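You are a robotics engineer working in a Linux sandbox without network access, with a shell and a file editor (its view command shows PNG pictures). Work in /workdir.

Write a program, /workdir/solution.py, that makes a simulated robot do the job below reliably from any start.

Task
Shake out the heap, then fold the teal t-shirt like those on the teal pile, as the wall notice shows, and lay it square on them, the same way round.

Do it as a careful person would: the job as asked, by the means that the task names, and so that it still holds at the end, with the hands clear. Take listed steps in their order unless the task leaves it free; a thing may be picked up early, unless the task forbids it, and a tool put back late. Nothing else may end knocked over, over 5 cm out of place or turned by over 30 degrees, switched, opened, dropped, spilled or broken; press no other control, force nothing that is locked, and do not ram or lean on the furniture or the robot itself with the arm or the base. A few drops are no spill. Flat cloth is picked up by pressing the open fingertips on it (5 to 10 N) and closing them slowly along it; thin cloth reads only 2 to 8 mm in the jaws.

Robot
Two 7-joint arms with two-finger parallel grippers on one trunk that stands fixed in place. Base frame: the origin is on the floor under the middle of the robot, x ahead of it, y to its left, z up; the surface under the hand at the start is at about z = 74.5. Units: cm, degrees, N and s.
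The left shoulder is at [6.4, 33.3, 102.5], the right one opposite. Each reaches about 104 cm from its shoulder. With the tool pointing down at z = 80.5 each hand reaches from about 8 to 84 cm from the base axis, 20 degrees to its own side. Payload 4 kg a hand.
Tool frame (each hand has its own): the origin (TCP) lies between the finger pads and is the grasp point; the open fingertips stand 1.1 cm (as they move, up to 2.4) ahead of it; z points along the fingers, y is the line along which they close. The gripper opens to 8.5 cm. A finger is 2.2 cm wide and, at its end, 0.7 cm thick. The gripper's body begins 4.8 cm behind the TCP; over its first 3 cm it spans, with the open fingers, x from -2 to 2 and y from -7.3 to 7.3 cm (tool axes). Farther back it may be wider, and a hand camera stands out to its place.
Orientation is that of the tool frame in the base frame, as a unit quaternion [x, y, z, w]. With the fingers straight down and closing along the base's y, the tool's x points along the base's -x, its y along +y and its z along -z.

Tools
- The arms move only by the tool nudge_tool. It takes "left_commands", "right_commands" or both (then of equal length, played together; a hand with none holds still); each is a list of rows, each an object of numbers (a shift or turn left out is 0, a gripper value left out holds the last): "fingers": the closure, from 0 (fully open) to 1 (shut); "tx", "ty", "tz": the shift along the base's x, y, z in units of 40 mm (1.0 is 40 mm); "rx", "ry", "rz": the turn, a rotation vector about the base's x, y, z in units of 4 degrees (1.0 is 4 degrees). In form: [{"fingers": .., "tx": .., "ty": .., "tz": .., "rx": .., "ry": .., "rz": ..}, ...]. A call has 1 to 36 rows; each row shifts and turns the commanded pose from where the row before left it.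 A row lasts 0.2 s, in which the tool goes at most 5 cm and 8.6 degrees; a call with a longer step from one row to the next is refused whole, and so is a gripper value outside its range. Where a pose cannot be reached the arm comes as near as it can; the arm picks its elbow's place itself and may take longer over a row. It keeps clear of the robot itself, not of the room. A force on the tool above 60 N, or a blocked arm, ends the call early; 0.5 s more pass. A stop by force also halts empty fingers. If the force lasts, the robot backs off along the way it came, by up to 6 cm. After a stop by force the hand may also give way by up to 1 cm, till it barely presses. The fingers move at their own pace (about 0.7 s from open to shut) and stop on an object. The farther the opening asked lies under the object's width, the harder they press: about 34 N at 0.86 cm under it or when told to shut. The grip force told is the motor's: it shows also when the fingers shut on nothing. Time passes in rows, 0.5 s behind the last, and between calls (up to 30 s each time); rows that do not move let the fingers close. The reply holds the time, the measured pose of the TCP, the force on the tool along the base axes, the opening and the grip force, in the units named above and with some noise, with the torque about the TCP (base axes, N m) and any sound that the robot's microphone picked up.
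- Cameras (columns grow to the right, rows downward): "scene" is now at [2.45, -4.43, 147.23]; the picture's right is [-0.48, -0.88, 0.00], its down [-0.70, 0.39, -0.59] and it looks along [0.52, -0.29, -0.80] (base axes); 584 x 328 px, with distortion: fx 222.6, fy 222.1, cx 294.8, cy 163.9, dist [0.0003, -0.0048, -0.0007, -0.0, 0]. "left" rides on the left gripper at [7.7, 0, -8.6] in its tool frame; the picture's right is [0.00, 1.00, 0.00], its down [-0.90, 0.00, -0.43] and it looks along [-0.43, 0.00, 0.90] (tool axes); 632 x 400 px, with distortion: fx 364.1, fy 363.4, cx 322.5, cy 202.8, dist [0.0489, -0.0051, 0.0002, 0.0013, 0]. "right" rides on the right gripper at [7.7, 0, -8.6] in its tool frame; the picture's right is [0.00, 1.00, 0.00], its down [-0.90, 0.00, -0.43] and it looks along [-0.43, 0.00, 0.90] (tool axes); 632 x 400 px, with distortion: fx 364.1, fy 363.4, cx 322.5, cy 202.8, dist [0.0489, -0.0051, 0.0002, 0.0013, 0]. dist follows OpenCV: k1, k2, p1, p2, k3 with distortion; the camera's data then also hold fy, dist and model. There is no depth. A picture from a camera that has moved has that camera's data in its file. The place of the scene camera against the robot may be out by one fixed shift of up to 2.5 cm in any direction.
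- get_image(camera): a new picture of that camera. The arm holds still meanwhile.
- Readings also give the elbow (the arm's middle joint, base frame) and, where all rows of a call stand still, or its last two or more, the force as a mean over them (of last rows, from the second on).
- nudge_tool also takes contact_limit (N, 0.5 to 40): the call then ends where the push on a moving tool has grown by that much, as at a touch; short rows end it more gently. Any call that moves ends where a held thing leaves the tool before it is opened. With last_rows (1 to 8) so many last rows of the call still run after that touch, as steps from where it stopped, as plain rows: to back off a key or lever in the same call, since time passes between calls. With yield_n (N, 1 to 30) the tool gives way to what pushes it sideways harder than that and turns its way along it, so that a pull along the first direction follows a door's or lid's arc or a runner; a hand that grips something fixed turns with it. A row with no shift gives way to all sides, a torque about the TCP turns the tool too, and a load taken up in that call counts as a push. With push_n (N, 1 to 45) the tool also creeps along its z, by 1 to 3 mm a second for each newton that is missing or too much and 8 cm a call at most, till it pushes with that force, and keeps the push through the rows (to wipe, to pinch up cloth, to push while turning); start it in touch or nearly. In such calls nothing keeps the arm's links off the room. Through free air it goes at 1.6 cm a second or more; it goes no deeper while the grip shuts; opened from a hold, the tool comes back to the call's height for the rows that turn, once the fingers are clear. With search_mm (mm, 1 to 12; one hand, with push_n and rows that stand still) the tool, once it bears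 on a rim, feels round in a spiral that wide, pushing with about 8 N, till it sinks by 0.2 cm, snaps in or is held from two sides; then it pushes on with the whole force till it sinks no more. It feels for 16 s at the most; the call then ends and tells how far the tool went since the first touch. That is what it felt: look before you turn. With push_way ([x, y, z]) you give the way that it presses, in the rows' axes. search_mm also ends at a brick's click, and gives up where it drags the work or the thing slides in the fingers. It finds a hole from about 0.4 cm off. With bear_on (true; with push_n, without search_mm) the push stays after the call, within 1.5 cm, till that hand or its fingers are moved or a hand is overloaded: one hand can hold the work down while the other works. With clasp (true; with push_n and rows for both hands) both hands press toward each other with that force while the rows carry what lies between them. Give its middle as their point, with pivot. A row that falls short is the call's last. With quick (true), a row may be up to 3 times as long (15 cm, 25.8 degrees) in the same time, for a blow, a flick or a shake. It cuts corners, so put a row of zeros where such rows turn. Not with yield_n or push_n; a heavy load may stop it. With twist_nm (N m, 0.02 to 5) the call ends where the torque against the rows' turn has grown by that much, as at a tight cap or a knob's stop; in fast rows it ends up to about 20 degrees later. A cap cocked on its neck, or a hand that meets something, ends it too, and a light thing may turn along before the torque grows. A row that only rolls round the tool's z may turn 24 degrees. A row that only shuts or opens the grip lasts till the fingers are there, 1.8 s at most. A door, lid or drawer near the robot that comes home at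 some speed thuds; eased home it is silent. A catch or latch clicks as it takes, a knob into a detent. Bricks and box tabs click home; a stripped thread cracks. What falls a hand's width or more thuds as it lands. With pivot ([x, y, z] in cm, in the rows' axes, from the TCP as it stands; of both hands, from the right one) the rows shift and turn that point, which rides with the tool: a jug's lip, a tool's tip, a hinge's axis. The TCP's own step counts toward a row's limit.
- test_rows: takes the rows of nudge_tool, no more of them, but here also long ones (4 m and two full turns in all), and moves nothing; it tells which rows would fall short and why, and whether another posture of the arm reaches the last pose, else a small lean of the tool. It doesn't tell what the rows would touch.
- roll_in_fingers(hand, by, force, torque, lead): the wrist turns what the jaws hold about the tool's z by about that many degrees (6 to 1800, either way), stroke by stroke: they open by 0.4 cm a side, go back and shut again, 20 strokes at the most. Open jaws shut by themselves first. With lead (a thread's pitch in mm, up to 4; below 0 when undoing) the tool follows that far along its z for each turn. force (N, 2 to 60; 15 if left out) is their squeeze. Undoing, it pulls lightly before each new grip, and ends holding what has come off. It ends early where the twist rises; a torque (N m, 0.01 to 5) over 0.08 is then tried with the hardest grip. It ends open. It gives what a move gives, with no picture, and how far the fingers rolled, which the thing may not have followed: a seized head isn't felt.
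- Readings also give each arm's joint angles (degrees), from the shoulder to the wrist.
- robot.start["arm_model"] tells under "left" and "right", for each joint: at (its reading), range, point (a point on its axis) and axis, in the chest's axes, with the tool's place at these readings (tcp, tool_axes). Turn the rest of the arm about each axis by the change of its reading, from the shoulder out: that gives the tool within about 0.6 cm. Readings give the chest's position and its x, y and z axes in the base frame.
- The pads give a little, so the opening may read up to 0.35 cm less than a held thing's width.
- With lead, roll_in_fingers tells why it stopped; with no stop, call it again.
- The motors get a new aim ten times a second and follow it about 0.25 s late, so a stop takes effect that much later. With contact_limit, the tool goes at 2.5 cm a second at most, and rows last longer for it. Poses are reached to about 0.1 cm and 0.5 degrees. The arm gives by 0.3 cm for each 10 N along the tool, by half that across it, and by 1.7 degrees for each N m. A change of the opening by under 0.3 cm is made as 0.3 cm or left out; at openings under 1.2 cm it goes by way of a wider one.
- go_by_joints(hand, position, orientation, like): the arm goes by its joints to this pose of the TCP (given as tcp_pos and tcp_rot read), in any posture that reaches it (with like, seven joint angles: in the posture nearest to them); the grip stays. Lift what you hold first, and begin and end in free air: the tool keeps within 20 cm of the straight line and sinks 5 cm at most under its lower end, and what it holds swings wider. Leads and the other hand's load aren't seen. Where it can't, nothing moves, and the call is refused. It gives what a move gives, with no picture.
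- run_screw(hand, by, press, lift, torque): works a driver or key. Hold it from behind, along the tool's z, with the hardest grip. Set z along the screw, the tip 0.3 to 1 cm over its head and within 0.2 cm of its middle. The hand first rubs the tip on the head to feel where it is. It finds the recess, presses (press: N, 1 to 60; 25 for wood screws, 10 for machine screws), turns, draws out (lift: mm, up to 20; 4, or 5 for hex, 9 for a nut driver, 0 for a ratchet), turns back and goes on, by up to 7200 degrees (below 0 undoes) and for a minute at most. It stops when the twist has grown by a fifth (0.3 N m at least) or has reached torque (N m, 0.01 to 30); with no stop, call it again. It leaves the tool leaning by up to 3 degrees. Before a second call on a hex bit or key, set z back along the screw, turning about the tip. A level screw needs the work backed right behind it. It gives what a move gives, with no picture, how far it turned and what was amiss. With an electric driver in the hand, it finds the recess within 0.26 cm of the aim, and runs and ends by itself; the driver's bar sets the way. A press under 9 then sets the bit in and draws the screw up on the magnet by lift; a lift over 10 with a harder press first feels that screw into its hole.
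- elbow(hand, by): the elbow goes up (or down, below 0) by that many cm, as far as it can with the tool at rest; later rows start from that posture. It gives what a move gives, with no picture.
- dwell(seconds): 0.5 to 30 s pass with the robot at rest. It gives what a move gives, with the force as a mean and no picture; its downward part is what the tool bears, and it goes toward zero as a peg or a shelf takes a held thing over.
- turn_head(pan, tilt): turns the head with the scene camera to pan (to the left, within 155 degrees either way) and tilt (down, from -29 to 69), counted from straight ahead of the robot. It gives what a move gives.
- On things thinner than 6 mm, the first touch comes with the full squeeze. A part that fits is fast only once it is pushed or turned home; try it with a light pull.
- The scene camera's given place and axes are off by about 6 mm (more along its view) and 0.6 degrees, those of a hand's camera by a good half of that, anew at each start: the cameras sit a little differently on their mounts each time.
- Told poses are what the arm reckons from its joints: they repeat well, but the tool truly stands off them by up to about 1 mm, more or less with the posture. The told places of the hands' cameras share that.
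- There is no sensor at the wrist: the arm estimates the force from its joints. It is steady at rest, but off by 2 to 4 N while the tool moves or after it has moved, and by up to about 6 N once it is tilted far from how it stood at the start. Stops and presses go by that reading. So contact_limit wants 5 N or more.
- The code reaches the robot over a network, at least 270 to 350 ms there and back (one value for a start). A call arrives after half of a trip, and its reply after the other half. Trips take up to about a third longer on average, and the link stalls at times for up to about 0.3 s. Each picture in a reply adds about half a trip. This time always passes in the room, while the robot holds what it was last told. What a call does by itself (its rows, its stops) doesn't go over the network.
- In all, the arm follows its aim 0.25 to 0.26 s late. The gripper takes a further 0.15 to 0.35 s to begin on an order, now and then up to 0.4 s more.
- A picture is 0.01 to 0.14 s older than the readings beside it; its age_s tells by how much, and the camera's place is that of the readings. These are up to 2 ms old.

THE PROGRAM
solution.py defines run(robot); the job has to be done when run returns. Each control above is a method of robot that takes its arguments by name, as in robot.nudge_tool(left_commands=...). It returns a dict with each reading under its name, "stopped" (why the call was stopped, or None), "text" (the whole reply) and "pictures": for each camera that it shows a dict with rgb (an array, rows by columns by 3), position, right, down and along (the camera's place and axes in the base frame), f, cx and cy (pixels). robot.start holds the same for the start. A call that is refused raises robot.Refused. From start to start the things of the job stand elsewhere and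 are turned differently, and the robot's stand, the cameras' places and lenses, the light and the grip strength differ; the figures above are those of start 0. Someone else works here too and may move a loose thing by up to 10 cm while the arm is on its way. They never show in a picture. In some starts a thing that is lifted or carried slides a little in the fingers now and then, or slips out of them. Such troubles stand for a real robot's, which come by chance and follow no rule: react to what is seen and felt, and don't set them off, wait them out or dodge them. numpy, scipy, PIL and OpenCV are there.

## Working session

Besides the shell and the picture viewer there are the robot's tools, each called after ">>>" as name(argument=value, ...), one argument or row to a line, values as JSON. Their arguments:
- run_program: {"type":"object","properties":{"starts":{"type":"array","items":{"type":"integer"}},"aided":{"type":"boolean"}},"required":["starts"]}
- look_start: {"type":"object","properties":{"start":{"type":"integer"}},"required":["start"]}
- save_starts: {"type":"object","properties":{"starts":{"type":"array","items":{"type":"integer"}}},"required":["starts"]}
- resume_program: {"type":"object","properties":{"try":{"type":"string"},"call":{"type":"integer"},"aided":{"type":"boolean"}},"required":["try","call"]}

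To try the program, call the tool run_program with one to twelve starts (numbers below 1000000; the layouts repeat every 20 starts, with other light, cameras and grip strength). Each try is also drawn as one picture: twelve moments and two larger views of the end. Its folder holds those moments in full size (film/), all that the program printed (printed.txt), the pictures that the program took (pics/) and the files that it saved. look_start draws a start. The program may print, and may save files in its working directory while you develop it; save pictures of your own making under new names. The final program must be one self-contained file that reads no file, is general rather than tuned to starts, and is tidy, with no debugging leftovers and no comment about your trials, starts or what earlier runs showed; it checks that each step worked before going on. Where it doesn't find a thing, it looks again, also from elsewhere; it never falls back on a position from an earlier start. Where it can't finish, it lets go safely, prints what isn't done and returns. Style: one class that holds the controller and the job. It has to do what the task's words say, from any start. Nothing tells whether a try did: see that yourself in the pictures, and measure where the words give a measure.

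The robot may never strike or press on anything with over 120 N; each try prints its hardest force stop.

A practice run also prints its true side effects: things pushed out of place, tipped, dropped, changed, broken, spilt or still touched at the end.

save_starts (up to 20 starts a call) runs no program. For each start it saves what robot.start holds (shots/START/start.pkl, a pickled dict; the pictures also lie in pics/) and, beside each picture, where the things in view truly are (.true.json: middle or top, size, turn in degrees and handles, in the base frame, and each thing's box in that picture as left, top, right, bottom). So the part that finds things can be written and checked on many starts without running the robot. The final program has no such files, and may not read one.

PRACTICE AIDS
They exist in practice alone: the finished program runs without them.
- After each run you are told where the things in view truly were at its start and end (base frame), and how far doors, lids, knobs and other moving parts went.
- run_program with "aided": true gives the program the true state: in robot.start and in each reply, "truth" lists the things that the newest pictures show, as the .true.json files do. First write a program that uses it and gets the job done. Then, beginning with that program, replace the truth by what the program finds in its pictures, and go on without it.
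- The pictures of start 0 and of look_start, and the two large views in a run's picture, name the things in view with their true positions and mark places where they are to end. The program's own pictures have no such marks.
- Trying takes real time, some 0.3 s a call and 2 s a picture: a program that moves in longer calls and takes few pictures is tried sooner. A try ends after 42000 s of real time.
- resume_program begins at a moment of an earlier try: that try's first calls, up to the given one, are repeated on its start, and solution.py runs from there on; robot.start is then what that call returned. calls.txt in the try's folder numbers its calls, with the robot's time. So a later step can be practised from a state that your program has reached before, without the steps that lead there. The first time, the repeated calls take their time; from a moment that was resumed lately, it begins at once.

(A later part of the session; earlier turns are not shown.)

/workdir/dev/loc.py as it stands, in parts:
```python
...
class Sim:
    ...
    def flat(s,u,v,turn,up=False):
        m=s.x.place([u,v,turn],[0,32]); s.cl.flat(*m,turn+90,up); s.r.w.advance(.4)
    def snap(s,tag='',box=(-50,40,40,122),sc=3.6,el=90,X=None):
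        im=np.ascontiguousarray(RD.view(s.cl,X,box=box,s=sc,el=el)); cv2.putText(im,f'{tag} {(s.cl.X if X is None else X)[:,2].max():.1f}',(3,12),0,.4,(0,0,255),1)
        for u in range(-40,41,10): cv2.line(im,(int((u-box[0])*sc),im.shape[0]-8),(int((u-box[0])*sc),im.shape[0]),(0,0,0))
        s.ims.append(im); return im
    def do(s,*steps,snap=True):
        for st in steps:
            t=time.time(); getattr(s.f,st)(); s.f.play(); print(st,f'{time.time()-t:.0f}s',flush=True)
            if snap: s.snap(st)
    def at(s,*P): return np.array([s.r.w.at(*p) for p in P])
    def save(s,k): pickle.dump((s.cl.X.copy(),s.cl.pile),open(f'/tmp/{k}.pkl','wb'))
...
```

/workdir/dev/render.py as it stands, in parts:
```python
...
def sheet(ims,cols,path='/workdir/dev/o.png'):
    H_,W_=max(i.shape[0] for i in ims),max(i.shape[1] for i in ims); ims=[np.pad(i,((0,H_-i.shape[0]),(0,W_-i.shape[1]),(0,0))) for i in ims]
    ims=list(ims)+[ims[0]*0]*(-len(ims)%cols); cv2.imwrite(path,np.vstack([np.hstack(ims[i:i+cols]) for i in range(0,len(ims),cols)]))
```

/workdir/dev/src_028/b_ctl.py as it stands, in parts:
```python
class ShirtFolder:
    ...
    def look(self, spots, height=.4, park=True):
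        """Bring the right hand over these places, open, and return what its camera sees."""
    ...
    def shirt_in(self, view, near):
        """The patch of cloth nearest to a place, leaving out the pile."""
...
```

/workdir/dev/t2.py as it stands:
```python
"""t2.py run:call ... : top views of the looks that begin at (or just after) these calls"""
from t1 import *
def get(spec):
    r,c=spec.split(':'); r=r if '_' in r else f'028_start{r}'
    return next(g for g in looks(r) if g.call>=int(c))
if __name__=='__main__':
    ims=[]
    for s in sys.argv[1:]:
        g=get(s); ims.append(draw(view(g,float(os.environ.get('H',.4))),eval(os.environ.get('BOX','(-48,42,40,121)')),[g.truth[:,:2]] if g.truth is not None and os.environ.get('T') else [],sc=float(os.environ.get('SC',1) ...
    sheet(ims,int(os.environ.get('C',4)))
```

View /workdir/dev/o.png

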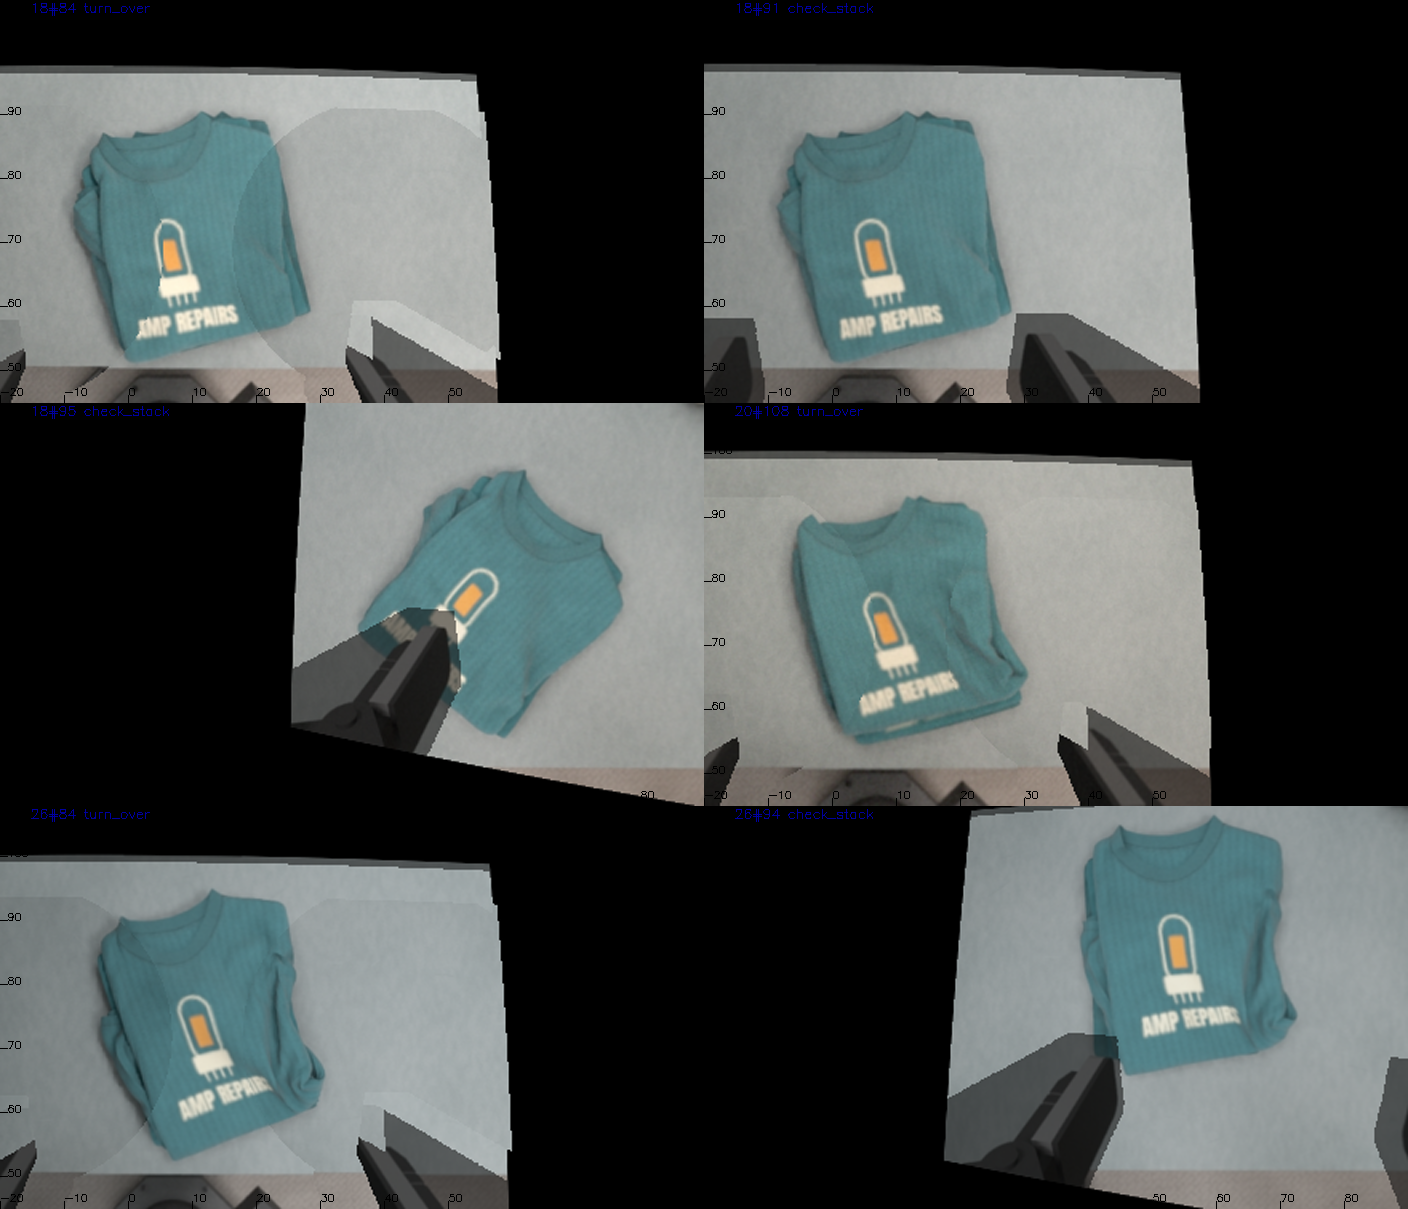

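```bash
cd /workdir/dev; cat cloth.py; cat fl3.py; cat par.sh; cat l9.py
```

```text
"""My own rough two-layer t-shirt simulator (table frame, z from the table top)."""
import numpy as np, scipy.sparse as sp, cv2
from scipy.spatial import Delaunay, cKDTree
from jit import *
F=np.float32; I=np.int32
HALF=dict(hem=(22.5,0),pit=(22.5,44),cuff=(29.5,38.5),tip=(35.5,48.5),sh=(22,61.5),neck=(8.5,65.5))
def seg(a,b,h):
    n=max(1,round(np.hypot(*np.subtract(b,a))/h)); return list(np.linspace(a,b,n+1)[:-1])
def mesh(h,H=HALF):
    P=[];T=[];side=[];ids={}
    for f in (0,1):
        drop=(1.8,8.0)[f]; a=np.linspace(0,np.pi/2,200); arc=np.c_[H['neck'][0]*np.cos(a),H['neck'][1]-drop*np.sin(a)]
        s=np.r_[0,np.cumsum(np.hypot(*np.diff(arc,axis=0).T))]; t=np.linspace(0,s[-1],round(s[-1]/h)+1); arc=np.c_[np.interp(t,s,arc[:,0]),np.interp(t,s,arc[:,1])]; arc[-1,0]=0
        O=[];S=[]
        for a,b,sewn in (((0,0),H['hem'],0),(H['hem'],H['pit'],1),(H['pit'],H['cuff'],1),(H['cuff'],H['tip'],0),(H['tip'],H['sh'],1),(H['sh'],H['neck'],1)):
            q=seg(a,b,h); O+=q; S+=[sewn or (k==0 and a!=(0,0)) for k in range(len(q))]
        O+=list(arc); S+=[1]+[0]*(len(arc)-1); O=np.array(O); O=np.r_[O,O[-2:0:-1]*[-1,1]]; S=S+S[-2:0:-1]
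        gx,gy=np.meshgrid(np.arange(-40,40)*h,np.arange(0,90)*h*.866); gx=gx+(np.arange(90)%2)[:,None]*h/2
        G=np.c_[gx.ravel(),gy.ravel()]+f*np.array([.5*h,.29*h])+np.random.default_rng(f).normal(0,.04*h,(gx.size,2)); c=O.astype(F)
        G=np.array([g for g in G if abs(g[0])<40 and g[1]<70 and cv2.pointPolygonTest(c,(float(g[0]),float(g[1])),True)>.55*h])
        Q=np.r_[O,G]
        for it in range(4):
            t=Delaunay(Q).simplices; t=t[[cv2.pointPolygonTest(c,tuple(map(float,m)),True)>.05 for m in Q[t].mean(1)]]
            if it<3:
                acc=np.zeros_like(Q); np.add.at(acc,t.ravel(),np.repeat(Q[t].mean(1),3,0)); n=np.bincount(t.ravel(),minlength=len(Q)); Q[len(O):]=(acc/np.maximum(n,1)[:,None])[len(O):]
        m=[]
        for k,q in enumerate(Q):
            key=tuple(q.round(3)) if k<len(O) and S[k] else (f,k)+(0,)
            if key not in ids: ids[key]=len(P); P.append([*q,0 if len(key)==2 else 2*f-1])
            m.append(ids[key])
        t=np.array(m)[t]; T.append(t if f else t[:,::-1]); side+=[f]*len(t)
    return np.array(P),np.vstack(T),np.array(side)
def batches(C,dummy,rng):
    todo=list(rng.permutation(len(C))); out=[]
    while todo:
        used=set(); b=[]; k=0
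        while len(b)<16 and k<min(len(todo),200):
            if used.isdisjoint(C[todo[k]]): used.update(C[todo[k]]); b.append(todo.pop(k))
            else: k+=1
        out+=b+[-1]*(16-len(b))
    return np.array(out)
class Cloth:
    def __init__(s,h=1.9,Lb=1.3,mu_t=.5,mu_c=.4,th=.2,dt=6e-4,drag=1.0,H=HALF):
        rng=np.random.default_rng(0); s.h=h; s.dt=dt; s.th=th; s.H=H
        s.M,s.T,s.side=mesh(h,H); M,T=s.M,s.T; s.n=n=len(M); s.N=N=(n+4+15)//16*16
        s.x,s.xp,s.v,s.f,s.nrm=(np.zeros((3,N),F) for _ in range(5)); s.w=np.zeros(N,F); s.w[:n]=1
        s.x[:,n:]=np.array([[0],[80],[400]])+np.arange(N-n)*3
        em={}
        for k,t in enumerate(T):
            for a in range(3): em.setdefault(tuple(sorted((t[a],t[(a+1)%3]))),[]).append((t[(a+2)%3],s.side[k]))
        s.opp=np.array([[o[0][0],o[-1][0] if len(o)>1 else -1] for o in em.values()]); s.heal=None
        s.E=E=np.array(list(em)); Hg=np.array([[*e,o[0][0],o[1][0]] for e,o in em.items() if len(o)==2 and o[0][1]==o[1][1]])
        A=sp.coo_matrix((np.ones(2*len(E)),(E.ravel(),E[:,::-1].ravel())),(n,n)).tocsr(); s.avg=(sp.diags(1/np.asarray(A.sum(1)).ravel())@A).astype(F)
        P=M[:,:2]; L=np.linalg.norm(P[E[:,0]]-P[E[:,1]],axis=1); s.L=L
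        cr=lambda a,b:a[:,0]*b[:,1]-a[:,1]*b[:,0]
        area=np.abs(cr(P[T[:,1]]-P[T[:,0]],P[T[:,2]]-P[T[:,0]])).sum()/2/n
        e=P[Hg[:,1]]-P[Hg[:,0]]; le=np.linalg.norm(e,axis=1); W=np.zeros((len(Hg),4)); hs=0
        for k in (2,3):
            d=P[Hg[:,k]]-P[Hg[:,0]]; hk=np.abs(cr(e,d))/le; t=(d*e).sum(1)/le**2; W[:,k]=1/hk; W[:,0]-=(1-t)/hk; W[:,1]-=t/hk; hs=hs+hk
        Kb=981*Lb**3/area*le/(hs/2)
        o=batches(E,n,rng); ei=np.where(o[:,None]<0,[n,n+1],E[o]).T.astype(I).copy(); eL=np.where(o<0,3,L[o]).astype(F); s.ne=len(o)
        o=batches(Hg,n,rng); hi=np.where(o[:,None]<0,n+np.arange(4),Hg[o]).T.astype(I).copy(); hW=np.where(o[:,None]<0,0,W[o]).T.astype(F).copy(); hK=Kb[o].astype(F); s.nh=len(o)
        x,xp,v,f,w=s.x,s.xp,s.v,s.f,s.w; s.p=p=np.zeros(16,F); s.pi=pi=np.zeros(4,I); s.set_pile(66,76,0)
        def integrate():
            X=ld(x); U=ld(v); Nn=ld(s.nrm); Fo=ld(f); Wv=ld(w); vn=dot(U,Nn); k=vn*(vabs(vn)*(.03*drag)+1.0*drag); st(xp,X)
            a=[Fo[j]-Nn[j]*k-U[j]*(.5*drag) for j in range(3)]; a[2]=a[2]-981
            st(x,[X[j]+(U[j]+a[j]*Wv*dt)*dt for j in range(3)])
        def stretch():
            a,b=ld(ei); A,B=gat(x,a),gat(x,b); wa,wb=gat(w,a),gat(w,b); d=sub(B,A); l=sqrt(dot(d,d)+1e-8); C=l-ld(eL)
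            C=sel(C<0,C*.02,C*.7)/(l*(wa+wb+1e-6)); sca(x,a,add(A,scl(d,C*wa))); sca(x,b,sub(B,scl(d,C*wb)))
        def bend():
            ii=ld(hi); Wk=ld(hW); C=None; X0=gat(x,ii[0])
            for k in (1,2,3): t=scl(sub(gat(x,ii[k]),X0),Wk[k]); C=t if C is None else add(C,t)
            C=scl(C,ld(hK)*(vmin(dot(C,C),4)*.2+1))
            for k in range(4): sca(f,ii[k],sub(gat(f,ii[k]),scl(C,Wk[k])))
        def world():
            X=ld(x); Xp=ld(xp); Wv=ld(w)
            def push(X,dist,nv,mu):
                pen=vmax(th/2-dist,0)*Wv; X=add(X,scl(nv,pen)); d=sub(X,Xp); t=sub(d,scl(nv,dot(d,nv)))
                return sub(X,scl(t,vmin(pen*mu*rsqrt(dot(t,t)+1e-16),1)))
            c,sn=par(p,4),par(p,5); a=X[0]-par(p,2); b=X[1]-par(p,3); lx=a*c+b*sn; ly=b*c-a*sn
            dx=lx-clamp(lx,-13.1,13.1); dy=ly-clamp(ly,-17.4,17.4); q=[dx*c-dy*sn,dx*sn+dy*c,vmax(X[2]-2.7,0)+1e-5]; l=sqrt(dot(q,q))
            X=push(X,l-1.2,scl(q,1/l),mu_c*1.2)
            q=[X[0]*0,vmin(X[1]-49.4,0),X[2]-clamp(X[2],-2.5,-1)+1e-6]; l=sqrt(dot(q,q)); X=push(X,l-1,scl(q,1/l),mu_t)
            X=[vmax(X[0],-68),vmin(X[1],121.5),vmax(X[2],-74.4)]; st(x,X); st(v,scl(sub(X,Xp),1/dt))
        s.kint,s.kstr,s.kbend,s.kworld=(Kernel(k) for k in (integrate,stretch,bend,world))
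        s.lists=[]; CAP=600000; AC=80000; s.iota=np.arange(AC,dtype=I); s.perm=np.zeros(AC,I); HB=19
        s.Tt=T.T.astype(I).copy(); s.Et=E.T.astype(I).copy(); s.cand=cand=np.zeros((2,CAP+32),I); act=np.zeros((2,AC+32),I); s.act=act
        s.stamp=0; s.known=np.zeros(0,np.int64); s.ncross=0; s.fixes=0
        for kind in 'te':
            nb=len(T) if kind=='t' else len(E); na=n if kind=='t' else nb
            B=np.zeros((7,nb+32),F); B[:3,nb:]=1e5; Bi=np.zeros(nb+32,I); A=np.zeros((7,na),F); Ai=np.zeros(na,I); lo=np.zeros(na,I); hi_=np.zeros(na,I)
            ci=np.zeros((4,AC),I); cw=np.zeros((4,AC),F); cm=np.zeros((4,AC),F); cn=np.zeros((3,AC),F); cr0=np.zeros((3,AC),F); cth=np.zeros(AC,F); ck=np.zeros(AC,I); cs=np.zeros(AC,I)
            hk=np.zeros(1<<HB,I); hv=np.zeros((6,1<<HB),F)
            def broad():
                a=old(A); b=ld(B); d=sub(a[:3],b[:3]); u=sub(a[3:6],b[3:6]); u2=dot(u,u)+1e-6; r=a[6]+b[6]+u2*rsqrt(u2)*par(p,0)
                emit(dot(d,d)<r*r,cand,[old(Ai),ld(Bi)])
            def geom(a,b):
                if kind=='t':
                    ii=[a]+gat(s.Tt,b); X=[gat(x,i) for i in ii]; e1=sub(X[2],X[1]); e2=sub(X[3],X[1]); q=sub(X[0],X[1])
                    a11,a12,a22,b1,b2=dot(e1,e1)+1e-6,dot(e1,e2),dot(e2,e2)+1e-6,dot(q,e1),dot(q,e2); det=1/(a11*a22-a12*a12+1e-7)
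                    s_=(b1*a22-b2*a12)*det; t_=(b2*a11-b1*a12)*det; inner=(s_>0)&(t_>0)&(s_+t_<1)
                    s1=clamp(b1/a11,0,1); t2=clamp(b2/a22,0,1); t3=clamp((b2-b1+a11-a12)/(a11+a22-2*a12),0,1); s3=1-t3
                    d1=s1*(s1*a11-2*b1); d2=t2*(t2*a22-2*b2); d3=s3*(s3*a11+2*t3*a12-2*b1)+t3*(t3*a22-2*b2)
                    m=d1<d2; sb=m&s1; tb=andn(m,t2); m=d3<vmin(d1,d2); s_=sel(inner,s_,sel(m,s3,sb)); t_=sel(inner,t_,sel(m,t3,tb))
                    Wk=[const(1),s_+t_-1,-s_,-t_]; r=sub(q,add(scl(e1,s_),scl(e2,t_))); bad=ieq(a,ii[1])|ieq(a,ii[2])|ieq(a,ii[3])
                else:
                    ii=gat(s.Et,a)+gat(s.Et,b); X=[gat(x,i) for i in ii]; e1=sub(X[1],X[0]); e2=sub(X[3],X[2]); q=sub(X[0],X[2])
                    a11,a12,a22,b1,b2=dot(e1,e1)+1e-6,dot(e1,e2),dot(e2,e2)+1e-6,dot(q,e1),dot(q,e2)
                    s_=clamp((a12*b2-b1*a22)/(a11*a22-a12*a12+1e-5),0,1); t_=clamp((a12*s_+b2)/a22,0,1); s_=clamp((a12*t_-b1)/a11,0,1)
                    inner=(s_>0)&(s_<1)&(t_>0)&(t_<1); Wk=[1-s_,s_,t_-1,-t_]; r=sub(add(q,scl(e1,s_)),scl(e2,t_))
                    bad=ieq(ii[0],ii[2])|ieq(ii[0],ii[3])|ieq(ii[1],ii[2])|ieq(ii[1],ii[3])
                return ii,Wk,r,inner,bad,s_,t_
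            def mix(arr,ii,Wk):
                X0=gat(arr,ii[0]); r=None
                for k in (1,2,3): t=scl(sub(gat(arr,ii[k]),X0),Wk[k]); r=t if r is None else add(r,t)
                return r
            def narrow():
                a,b=ld(cand); ii,Wk,r,inner,bad,s_,t_=geom(a,b); l=sqrt(dot(r,r)+1e-12); u=mix(v,ii,Wk)
                ok=l+vmin(dot(u,r)/l,0)*par(p,0)*1.3<th+.06+sqrt(dot(u,u))*par(p,0)*.5
                if kind=='e': ok=ok&(inner|(l<th*.6))
                else: ok=ok&(inner|(l<th*1.6))
                emit(andn(bad,ok),act,[a,b])
            def setup():
                a,b=gat(act,ld(s.perm)); ii,Wk,r,inner,bad,s_,t_=geom(a,b); l=sqrt(dot(r,r)+1e-12); nv=scl(r,1/l)
                key=iadd(imul(a,iconst(16384)),b) if kind=='t' else iadd(imul(iadd(a,b),iconst(16411)),imul(a,b))
                sl=shr(imul(key,iconst(2654435761)),iconst(32-HB)); seen=ieq(gat(hk,sl),iadd(key,par(pi,0))); o=gat(hv,sl)
                sg=1 if kind=='t' else sel(a<b,const(1),const(-1))
                if kind=='e': sg=sel(iadd(a,iconst(1<<29))<iadd(b,iconst(1<<29)),const(1),const(-1)); o=scl(o,sg)
                flip=seen&inner&(dot(nv,o[:3])<-.5); sgn=sel(flip,const(-1),const(1)); nv=scl(nv,sgn)
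                st(ci,ii); st(cw,Wk); m=[Wk[k]*gat(w,ii[k]) for k in range(4)]; den=1/(m[0]*Wk[0]+m[1]*Wk[1]+m[2]*Wk[2]+m[3]*Wk[3]+.05)
                st(cm,scl(m,den)); st(cn,nv); st(cr0,[r[j]-(seen&o[3+j]) for j in range(3)]); st(cth,vmin(l*sgn+.05,th)); st(ck,key); st(cs,sl); st(sgs,sg if kind=='e' else const(1))
            sgs=np.zeros(AC,F)
            def solve():
                ii=ld(ci); Wk=ld(cw); X=[gat(x,i) for i in ii]; r=None
                for k in (1,2,3): t=scl(sub(X[k],X[0]),Wk[k]); r=t if r is None else add(r,t)
                nv=ld(cn); lam=vmax(ld(cth)-dot(r,nv),0); d=sub(r,ld(cr0)); t=sub(d,scl(nv,dot(d,nv)))
                dl=sub(scl(nv,lam),scl(t,vmin(lam*mu_c*rsqrt(dot(t,t)+1e-16),1))); st(cr0,add(r,dl)); m=ld(cm); on=lam>0
                for k in range(4): sca(x,ii[k],add(X[k],scl(dl,m[k])),on)
            def save():
                r=mix(x,ld(ci),ld(cw)); sl=ld(cs); sca(hk,sl,iadd(ld(ck),par(pi,1))); sca(hv,sl,scl(ld(cn)+sub(r,ld(cr0)),ld(sgs)))
            s.lists.append(dict(kind=kind,A=A,Ai=Ai,B=B,Bi=Bi,lo=lo,hi=hi_,nb=nb,n=0,broad=Kernel(broad,lo,hi_,CAP),narrow=Kernel(narrow,cap=AC-32),setup=Kernel(setup),solve=Kernel(solve),save=Kernel(save)))
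        xA,xB=s.lists[1],s.lists[0]; s.xlo=np.zeros(len(E),I); s.xhi=np.zeros(len(E),I)
        def xbroad():
            a=old(xA['A']); b=ld(xB['B']); d=sub(a[:3],b[:3]); u=sub(a[3:6],b[3:6]); r=(a[6]+b[6])*.92+sqrt(dot(u,u))*par(p,0); emit(dot(d,d)<r*r,cand,[old(xA['Ai']),ld(xB['Bi'])])
        def cross(a,b): return [a[1]*b[2]-a[2]*b[1],a[2]*b[0]-a[0]*b[2],a[0]*b[1]-a[1]*b[0]]
        def xnarrow():
            a,b=ld(cand); ii=gat(s.Et,a)+gat(s.Tt,b); X=[gat(x,i) for i in ii]; d=sub(X[1],X[0]); e1=sub(X[3],X[2]); e2=sub(X[4],X[2]); pp=cross(d,e2); det=1/(dot(e1,pp)+1e-9)
            o=sub(X[0],X[2]); q=cross(o,e1); u_=dot(o,pp)*det; v_=dot(d,q)*det; w_=dot(e2,q)*det; bad=None
            for i in ii[:2]:
                for j in ii[2:]: bad=ieq(i,j) if bad is None else bad|ieq(i,j)
            emit(andn(bad,(u_>0)&(v_>0)&(u_+v_<1)&(w_>0)&(w_<1)),act,[a,b])
        s.kxb=Kernel(xbroad,s.xlo,s.xhi,CAP); s.kxn=Kernel(xnarrow,cap=AC-32)
        s.t=0; s.still=0
        s.VT=sp.coo_matrix((np.ones(T.size,F),(T.ravel(),np.repeat(np.arange(len(T)),3))),(n,len(T))).tocsr(); s.count=0
    def set_pile(s,u,v,deg): s.pile=(u,v,deg); s.p[2:6]=u,v,np.cos(np.radians(deg)),np.sin(np.radians(deg))
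    @property
    def X(s): return s.x[:,:s.n].T
    def flat(s,u,v,deg,face_up=False):
        a=np.radians(deg-90); sg=1 if face_up else -1; px=s.M[:,0]*sg; py=s.M[:,1]-32
        s.x[:,:s.n]=u+px*np.cos(a)-py*np.sin(a),v+px*np.sin(a)+py*np.cos(a),s.th*1.1+sg*s.M[:,2]*s.th*.55; s.v[:]=0; s.still=0
    def near(s,px,py): return int(np.argmin(np.hypot(s.M[:,0]-px,s.M[:,1]-py)))
    def contacts(s,T):
        s.p[0]=T; s.stamp+=1; s.pi[:2]=(s.stamp-1)*7%1000003,s.stamp*7%1000003; n=s.n
        xv=np.concatenate([s.x[:,:n],s.v[:,:n]]); ax=int(np.argmax(xv[:3].std(1))); vm=min(1.,2*T*float(np.abs(xv[3+ax]-xv[3+ax].mean()).max()))
        for L in s.lists:
            if L['kind']=='t':
                q=[xv.take(i,1) for i in s.Tt]; c=(q[0]+q[1]+q[2])*F(1/3); r=np.sqrt(np.max([((k[:3]-c[:3])**2).sum(0) for k in q],0))
                if s.count%4==0:
                    a,b=q[1][:3]-q[0][:3],q[2][:3]-q[0][:3]; nn=s.VT@np.stack([a[1]*b[2]-a[2]*b[1],a[2]*b[0]-a[0]*b[2],a[0]*b[1]-a[1]*b[0]],1); s.nrm[:,:n]=(nn/(np.linalg.norm(nn,axis=1)[:,None]+.3)).T
            else:
                q=[xv.take(i,1) for i in s.Et]; c=(q[0]+q[1])*F(.5); r=np.sqrt(((q[0][:3]-c[:3])**2).sum(0))
            o=np.argsort(c[ax]); nb=L['nb']; B=L['B']; B[:6,:nb]=c.take(o,1); B[6,:nb]=r[o]; L['Bi'][:nb]=o; key=B[ax,:nb]; R=s.h*.75
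            if L['kind']=='t':
                o=np.argsort(xv[ax]); L['A'][:6]=xv.take(o,1); L['A'][6]=s.th*.6; L['Ai'][:]=o; k=L['A'][ax]
                L['lo'][:]=4*np.searchsorted(key,k-R-vm); L['hi'][:]=4*np.searchsorted(key,k+R+vm)
            else:
                L['A'][:]=B[:,:nb]; L['A'][6]+=s.th*.2; L['Ai'][:]=o; L['lo'][:]=4*(s.iota[:nb]+1); L['hi'][:]=4*np.searchsorted(key,key+1.2*s.h+vm)
            m=L['broad'].f(len(L['Ai'])); L['m']=m; s.cand[:,m:m+16]=0 if L['kind']=='e' else [[s.T[0,0]],[0]]
            m=L['narrow'].f(m) if m else 0; nbt=(m+15)//16; L['n']=16*nbt
            if m:
                s.perm[:16*nbt]=np.minimum(s.iota[:nbt,None]+s.iota[:16]*nbt,m-1).ravel(); L['setup'].f(16*nbt)
        key=s.lists[0]['B'][ax,:len(s.T)]; k=s.lists[1]['A'][ax]; s.xlo[:]=4*np.searchsorted(key,k-s.h*1.1); s.xhi[:]=4*np.searchsorted(key,k+s.h*1.1)
        s.xm=m=s.kxb.f(len(k)); s.cand[:,m:m+16]=0; s.x0=s.x.copy()
    def untangle(s):
        from scipy.sparse.csgraph import connected_components
        links=np.zeros((0,5),I); x=s.x
        for it in range(8):
            m=s.kxn.f(s.xm); a,b=s.act[0,:m].astype(np.int64),s.act[1,:m]; key=a*65536+b
            new=~np.isin(key,s.known) if m else key
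            if not m or not new.any(): break
            links=np.r_[links,np.c_[s.E[a[new]],s.T[b[new]]]]; ids,inv=np.unique(links,return_inverse=True); inv=inv.reshape(-1,5)
            lab=np.arange(len(ids))
            for _ in range(20):
                old=lab.copy(); np.minimum.at(lab,inv.ravel(),np.repeat(lab[inv].min(1),5)); lab=lab[lab]
                if (old==lab).all(): break
            wt=np.where(s.w[ids]>0,1,30.); tot=np.bincount(lab,wt)+1e-9
            for j in range(3):
                x[j,ids]=s.x0[j,ids]+(np.bincount(lab,wt*(x[j,ids]-s.x0[j,ids]))/tot)[lab]; s.v[j,ids]=(np.bincount(lab,wt*s.v[j,ids])/tot)[lab]
            s.fixes+=1
        s.known=key; s.ncross=m
    def plan(s):
        vm=float(np.sqrt(((s.v[:,:s.n]**2).sum(0)).max())); s.vmax=vm
        return int(np.clip(.6/(vm+1)/s.dt/4,1,4))*4
    def step(s,k):
        s.contacts(k*s.dt); s.count+=1; sol=[(L['solve'].f,L['n']) for L in s.lists if L['n']]; N=s.N
        for i in range(k):
            if i%4==0: s.f[:]=0; s.kbend.f(s.nh)
            s.kint.f(N); s.kstr.f(s.ne)
            for f,m in sol: f(m)
            s.kworld.f(N)
        s.untangle()
        for L in s.lists:
            if L['n']: L['save'].f(L['n'])
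        V=s.v[:,:s.n]; V+=((s.avg@V.T).T-V)*(s.w[:s.n]*F(25*k*s.dt)); s.t+=k*s.dt
    def run(s,T):
        t=s.t+T
        while s.t<t: s.step(s.plan())
from fl2 import *
CFG={1:dict(h=1.4,Lb=1.05,dt=6e-4),2:dict(h=1.4,Lb=1.3,dt=4e-4)}
def setup(k,name=None):
    S=Sim(mu_t=.6,mu_c=.8,th=.2,**CFG[k]); S.load(name or f'pp{k}'); S.cl.set_pile(300,0,0); S.r.w.advance(.2); return S
def rot(ax,deg): return Rot.from_rotvec(np.asarray(ax,float)*np.radians(deg)).as_matrix()
def axes(x,F,closing,scoop=0,pitch=0):
    """jaws close along F-azimuth closing; tips lean by scoop that way and by pitch to its left"""
    a=F[2]+closing; y=np.r_[x.unit(a),0]; z=np.array([0,0,-1.]); A=np.c_[np.cross(y,z),y,z]; n=np.r_[x.unit(a+90),0]
    return rot(n,-scoop)@rot(y,pitch)@A
def grab(S,F,G,base=0):
    """G: {i:(x,y,closing,gap,scoop,pitch)} in frame F"""
    x=S.x; W=S.r.w; st={}
    for i,(a,b,cl,gap,sc,pi) in G.items():
        A=axes(x,F,cl,sc,pi); tips=np.r_[x.place(F,[a,b]),base]+x.fingertip_retreat(gap)*A[:,2]; tips[:2]+=.8*np.clip(4*A[2,0],-1,1)*A[:2,0]; tips[2]+=1.1*abs(A[2,0])+(gap/2+.7)*abs(A[2,1])
        h=W.h[i]; h.drop(); h.gap=h.aim=gap; h.R=A; h.p=tips-2.4*A[:,2]-[0,0,.4]; h.aim=0; st[i]=tips,A
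    W.advance(1.2); return st
def carry(S,F,st,K,speed=4,film=0):
    """K: {i:[(x,y,z,rot about F's y, yaw)]} keyframes in frame F"""
    x=S.x; V=np.r_[x.unit(F[2]+90),0]; P={i:np.array([np.r_[x.within(F,st[i][0][:2]),st[i][0][2],0,0]]+[np.r_[k,0,0][:5] for k in K[i]],float) for i in K}
    d=np.max([np.maximum(np.linalg.norm(np.diff(p[:,:3],axis=0),axis=1)/speed,np.abs(np.diff(p[:,3:],axis=0)).max(1)/10) for p in P.values()],0); run=np.r_[0,np.cumsum(d)]; n=int(np.ceil(run[-1]))
    for j,m in enumerate(np.linspace(0,run[-1],n+1)[1:]):
        Q={i:np.array([np.interp(m,run,c) for c in p.T]) for i,p in P.items()}
        direct(S,{i:[(np.r_[x.place(F,q[:2]),q[2]],rot(V,q[3])@rot([0,0,1],q[4])@st[i][1])] for i,q in Q.items()})
        if film and (j+1)%int(np.ceil(n/film))==0: front(S,str(j))
def drop(S,which=(0,1)):
    S.r.w.advance(.3)
    for i in which: S.r.w.h[i].aim=3
    S.r.w.advance(1.2)
def score(S,fr,tag,base=3.9):
    x=S.x; X=S.cl.X.astype(float); P=x.within(fr,X[:,:2]); (cx,cy),(w,h),an=cv2.minAreaRect(P.astype(np.float32))
    while an>45: an-=90; w,h=h,w
    tid,B,D=RD.raster(np.c_[(P[:,0]+30)*2,(30-P[:,1])*2],250-X[:,2],S.cl.T,120,120); H=(250-D-base)[tid>=0]
    Q=x.within([cx,cy,an],P); n=lambda a,b:Q[S.cl.near(a,b)]
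    print(f'{tag:14s} box {w:.1f}x{h:.1f} at {cx:.1f},{cy:.1f} turn {an:.0f} fill {len(H)/4/w/h:.2f} neck {n(0,64)[0]:.1f} hem {n(0,0)} z med {np.median(H):.1f} p95 {np.percentile(H,95):.1f} max {H.max():.1f}',flush=True); close(S,fr,tag,base)
def on_pile(S,dx=30.5,dy=0,turn=0):
    p=np.r_[S.x.place(F,[dx,dy]),F[2]+turn]; S.cl.set_pile(*p); return p
def run(S,J,k,cols=6): RD.sheet(branch(S,J),cols,f'o{k}.png')
def turned(S,deg,to=None):
    x=S.x; X=S.cl.X.astype(float); G=np.r_[F[:2] if to is None else to,F[2]+deg]; S.put(np.c_[x.place(G,x.within(F,X[:,:2])),X[:,2]])
import signal
def run(S,J,k,cols=6,limit=100):
    def lim(j):
        def g():
            def late(*a): raise TimeoutError
            signal.signal(signal.SIGALRM,late); signal.alarm(limit); t=time.time(); j(); print(f'    {time.time()-t:.0f}s',flush=True)
        return g
    RD.sheet(branch(S,[lim(j) for j in J]),cols,f'o{k}.png')
def frames(S,F,K,speed=4,film=0):
    """K: {i:[(x,y,z,A)]} keyframes incl. the start; A = tool axes"""
    from scipy.spatial.transform import Slerp
    x=S.x; P={i:np.array([k[:3] for k in K[i]],float) for i in K}; Rs={i:Rot.from_matrix([k[3] for k in K[i]]) for i in K}
    d=np.max([np.maximum(np.linalg.norm(np.diff(P[i],axis=0),axis=1)/speed,np.degrees((Rs[i][1:]*Rs[i][:-1].inv()).magnitude())/12) for i in K],0)+1e-6; run=np.r_[0,np.cumsum(d)]; n=int(np.ceil(run[-1])); sl={i:Slerp(run,Rs[i]) for i in K}
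    for j,m in enumerate(np.linspace(0,run[-1]-1e-9,n+1)[1:]):
        Q={i:np.array([np.interp(m,run,c) for c in p.T]) for i,p in P.items()}
        direct(S,{i:[(np.r_[x.place(F,q[:2]),q[2]],sl[i](m).as_matrix())] for i,q in Q.items()})
        if film and (j+1)%int(np.ceil(n/film))==0: front(S,str(j))
PROF=((.1,9),(.27,17),(.6,19),(.8,19),(1,6.8))
def flip(S,tag,Lg=(2.35,4,0,5.5,18,25),Rg=(2.35,23.5,0,5.5,18,25),roll=0,rolls=(.12,.33,.6,.75,1),rr=83,rs=(.1,.27,.6,.8,1),prof=PROF,Lend=(0,0),Rend=(0,0),gap=2.2,lean=(17,28),Lz=0,film=0,post=None,w=28.6):
    """grips: (from left edge, from fold, closing, gap, scoop, pitch)"""
    def j():
        x=S.x; pile=on_pile(S,w/2+14.3+gap); V=np.r_[x.unit(F[2]+90),0]
        st=grab(S,F,{i:(g[0]-w/2,g[1]-18.6,*g[2:]) for i,g in enumerate((Lg,Rg))}); K={}
        for i,(g,de) in enumerate(((Lg,Lend),(Rg,Rend))):
            tips,A=st[i]; a=np.r_[x.within(F,tips[:2]),tips[2]]; e=np.array([w/2+gap+28.6-g[0]+de[0],a[1]+de[1]]); K[i]=[(*a,A)]; p0=x.pose_from(tips,A,90)
            for n,(s,z) in enumerate(prof):
                B=rot(V,rr*rs[n])@A if i else x.attitude(np.r_[0,0,0,p0[3:5]+s*(lean-p0[3:5]),p0[5]-roll*rolls[n]])
                K[i].append((*(a[:2]+s*(e-a[:2])),z+(0 if i else Lz*np.sin(np.pi*s)),B))
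        frames(S,F,K,film=film); drop(S); score(S,pile,tag)
        if post: post(pile); score(S,pile,tag+'+')
    return j
#!/bin/bash
# par.sh script : runs script 1 and script 2, stacks o1/o2
export OMP_NUM_THREADS=1 OPENBLAS_NUM_THREADS=1; s=$1; shift; rm -f o1.png o2.png
python3 $s 1 "$@" > /tmp/p1.txt 2>&1 & python3 $s 2 "$@" > /tmp/p2.txt 2>&1; wait; tail -n 40 /tmp/p1.txt /tmp/p2.txt
python3 -c "
import cv2,numpy as np
a=[i for i in (cv2.imread(f'o{k}.png') for k in (1,2)) if i is not None]; w=max(i.shape[1] for i in a)
cv2.imwrite('o.png',np.vstack([np.pad(i,((0,0),(0,w-i.shape[1]),(0,0))) for i in a]))"
from fl import *
k=int(sys.argv[1]); F=np.array([-22.5,72.5,9]); S=package(k,F,(1.7,2.0)[k-1]); x=S.x; f=S.f; L,R=x.L,x.R
stats(S,F,'pk'); close(S,F,'pk',0)
P=x.within(F,S.cl.X[:,:2]); w=np.ptp(P[:,0]); size=np.array([w,np.ptp(P[:,1])]); pile=np.r_[x.place(F,[(w+28.6)/2+2.2,0]),F[2]]; S.cl.set_pile(*pile); f.pile=pile
U=np.r_[x.unit(F[2]),0]; V=np.r_[x.unit(F[2]+90),0]
def flip(tag,Ly=4,Ry=23,rotL=0,rotR=53,Lmode='side',inset=2.5,hend=6.8,top=19,bite=2.35,gap=5.5,tilt=30):
    def j():
        W=S.r.w; st={}
        for i,(hand,y) in enumerate(((L,Ly),(R,Ry))):
            if hand==L and Lmode=='end':
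                at=x.place(F,[-w/2+y,-size[1]/2+1.6]); ax=x.attitude(np.r_[0,0,0,tilt*x.unit(F[2]+90),F[2]+180]); g=5; tips=np.r_[at,(g/2+.7)*abs(ax[2,1])]
            else:
                g=gap; p=x.stance(hand,x.place(F,[-w/2+bite,y-size[1]/2]),F[2],gap,scoop=18,pitch=25,firm=True); tips,ax=p[:3],x.attitude(p)
            h=W.h[i]; h.drop(); h.gap=h.aim=g; h.R=ax; h.p=tips-2.4*ax[:,2]-[0,0,.4]; h.aim=0; st[i]=tips+[0,0,1.5],ax
        W.advance(1.2); paths={}
        for i,y in enumerate((Ly,Ry)):
            tips,ax=st[i]; M=S.cl.M[W.h[i].ids,:2]
            end=np.r_[x.place(pile,[14.3-y,-18+2.5] if i==0 and Lmode=='end' else [14.3-inset,y-size[1]/2]),hend]
            sh=np.interp(np.linspace(0,1,20),[0,.13,.3,.58,.76,1],[0,.1,.27,.6,.8,1]); z=np.interp(sh,[0,.1,.27,.6,.8,1],[tips[2],9,top-2,top,top,hend]); paths[i]=[]
            for s,zz in zip(sh,z):
                if i==0 and Lmode=='end':
                    zz-=(y-2.5)*np.sin(np.pi*s)*.8; A=x.attitude(np.r_[0,0,0,(tilt+15*s)*x.unit(F[2]+90-rotL*s),F[2]+180-rotL*s-180*np.interp(s,[0,.1,.27,.6,.8,1],[0,.12,.33,.6,.72,1])])
                else: A=Rot.from_rotvec(V*np.radians((rotL,rotR)[i])*s).as_matrix()@ax
                paths[i].append((np.r_[(tips+s*(end-tips))[:2],zz],A))
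        direct(S,paths); W.advance(.5)
        for h in W.h: h.aim=3
        W.advance(1.5); stats(S,pile,tag); close(S,pile,tag)
    return j
J=[flip('027'),flip('R85',rotR=85),flip('both85',rotL=85,rotR=85),flip('end',Ly=3,Lmode='end',rotR=85),flip('end yaw',Ly=3,Lmode='end',rotR=85,rotL=30)]
RD.sheet(S.ims+branch(S,J),6,f'o{k}.png')
```

```bash
cd /workdir/dev; BOX="(-36,30,46,121)" SC=1.15 C=5 H=.8 python3 t2.py 18:38 20:38 26:38 32:39 17:38 18:47 20:68 26:47 20:59 32:48; for r in ../runs/027_start*; do grep -A6 "== fold_hem" $r/log.txt | grep -o "top [0-9.]*" | head -1; done | tr '\n' ' '
```

```text
top 3.4 top 3.7 top 4.8 top 4.4 top 4.7 top 4.4 
```

View /workdir/dev/o.png

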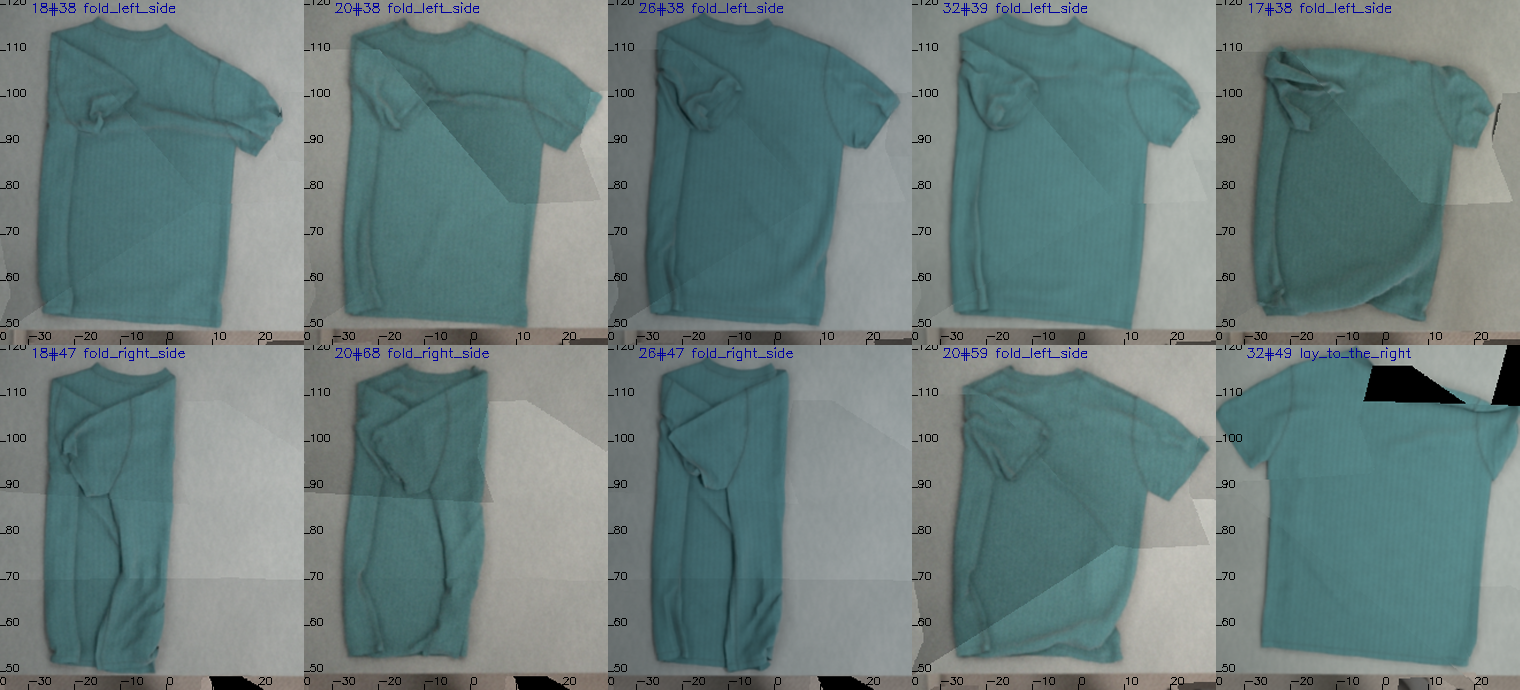

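```bash
cd /workdir/dev; BOX="(-46,40,44,121)" SC=1.0 C=4 H=.4 python3 t2.py 18:27 20:28 26:27 32:27 16:24 17:27 22:26 20:49 16:35 22:37 23:27 21:27; cat l5.py | head -30; sed -n 1,200p render.py | grep -n "^def "
```

```text
from loc import *
k=int(sys.argv[1])
S=Sim(Lb=(1.7,2.0)[k-1]); x=S.x; f=S.f; L,R=x.L,x.R; pose=x.pose
S.flat(-5,52,(10,-10)[k-1],up=False); tip=S.at((37,50.5))[0][:2]; f.end=tip
f.find_heap=lambda:f.shirt_in(f.look([tip,(-5,75)],1),tip)
S.do('hang_and_shake',snap=False); S.do('spread_by_the_ends')
f.lay_to_the_right=lambda:None
S.do('lay_by_a_side',snap=False)
def lay(tag,a,b,span=50.5):
    def j():
        f.go(x.abreast([pose(p[:2],*p[2:]) for p in a[:2]],[pose((p[0],0),*p[1:]) for p in b[:2]],span)); f.creep({L:0,R:0},2)
        f.go(x.abreast([pose(p[:2],*p[2:]) for p in a[2:]],[pose((p[0],0),*p[1:]) for p in b[2:]],span)); f.release((L,R),0,gap=4.5); f.play(); S.snap(tag)
    return j
A=[(-28,50,24,90,35),(-32,45,58,92,55),(-29,55,45,90,45),(9,55.5,10,70,30),(16,55.5,4,65,30)]
J=[lay('up',A,[(-20,30,95,50),(-42,67,125,80),(-26,53,112,70),(19,11,88,28),(26,4,84,25)]),
   lay('up95',A,[(-20,30,95,50),(-42,68,105,80),(-24,54,100,70),(21,11,88,28),(27,4,84,25)]),
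   lay('flat',[(-28,50,24,90,35),(-36,45,58,94,55),(-29,55,45,90,45),(9,55.5,10,70,30),(16,55.5,4,65,30)],[(-20,30,95,50),(-42,66,120,80),(-19,54,110,70),(23,11,88,28),(29,4,84,25)]),
   lay('old',[(-30,55,24,90,35),(-40,56,59,95,55),(9,55.5,10,70,30),(16,55.5,4,65,30)],[(-16,30,92,50),(-33,67,116,80),(23,11,85,25),(30,4,80,20)])]
RD.sheet(S.ims+branch(S,J),5,f'o{k}.png')
2:def raster(uv,z,T,W,H):
17:def print_colour(x,y):
22:def cloth_pixels(cl,X,tid,B,view):
29:def ao(img,D,sc):
32:def view(cl,X=None,box=(-70,90,35,123),s=3.,el=90):
41:def sheet(ims,cols,path='/workdir/dev/o.png'):
```

View /workdir/dev/o.png

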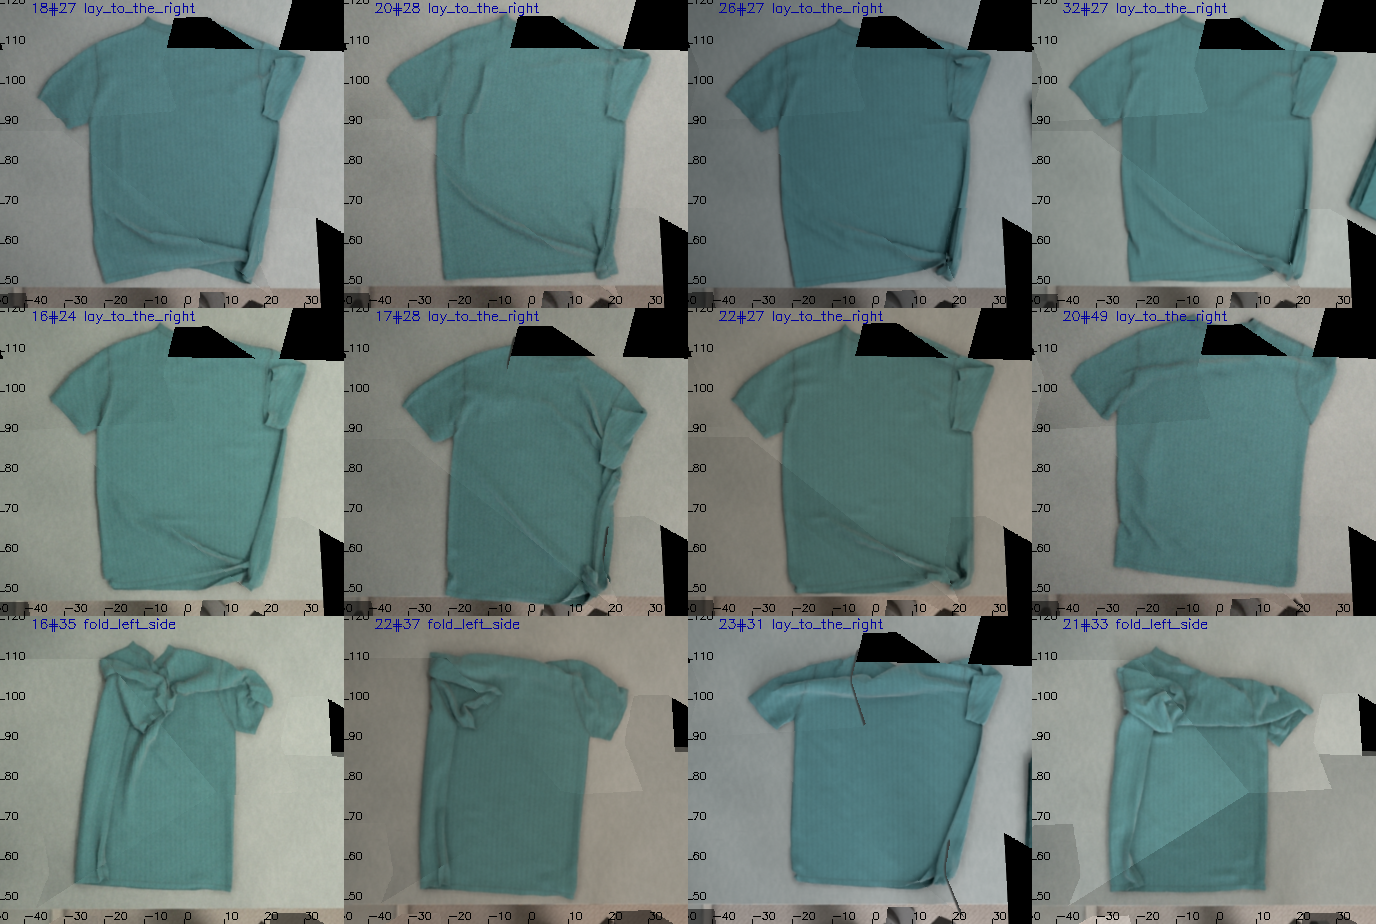

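```bash
cd /workdir/dev; cat > z0.py <<'E'
from loc import *
k=int(sys.argv[1])
for j,(Lb,t) in enumerate({1:((1.5,10),(1.8,-5)),2:((1.65,-10),(1.95,4))}[k]):
    S=Sim(Lb=Lb); x=S.x; f=S.f; L,R=x.L,x.R
    S.flat(-5,52,t,up=False); tip=S.at((37,50.5))[0][:2]; f.end=tip
    f.find_heap=lambda:f.shirt_in(f.look([tip,(-5,75)],1),tip)
    try:
        S.do('hang_and_shake','spread_by_the_ends','lay_by_a_side',snap=False); S.snap(f'{Lb}'); S.save(f'lay{k}{j}')
    except Exception as e: print(e); S.snap('err')
    ims=(ims if j else [])+S.ims
RD.sheet(ims,2,f'o{k}.png')
E
time ./par.sh z0.py
```

```text
==> /tmp/p1.txt <==
hang_and_shake 22s
spread_by_the_ends 15s
lay_by_a_side 18s
hang_and_shake 21s
spread_by_the_ends 13s
lay_by_a_side 24s

==> /tmp/p2.txt <==
hang_and_shake 22s
spread_by_the_ends 16s
lay_by_a_side 23s
hang_and_shake 22s
spread_by_the_ends 10s
lay_by_a_side 34s
real	2m10.102s
user	4m3.561s
sys	0m0.682s
```

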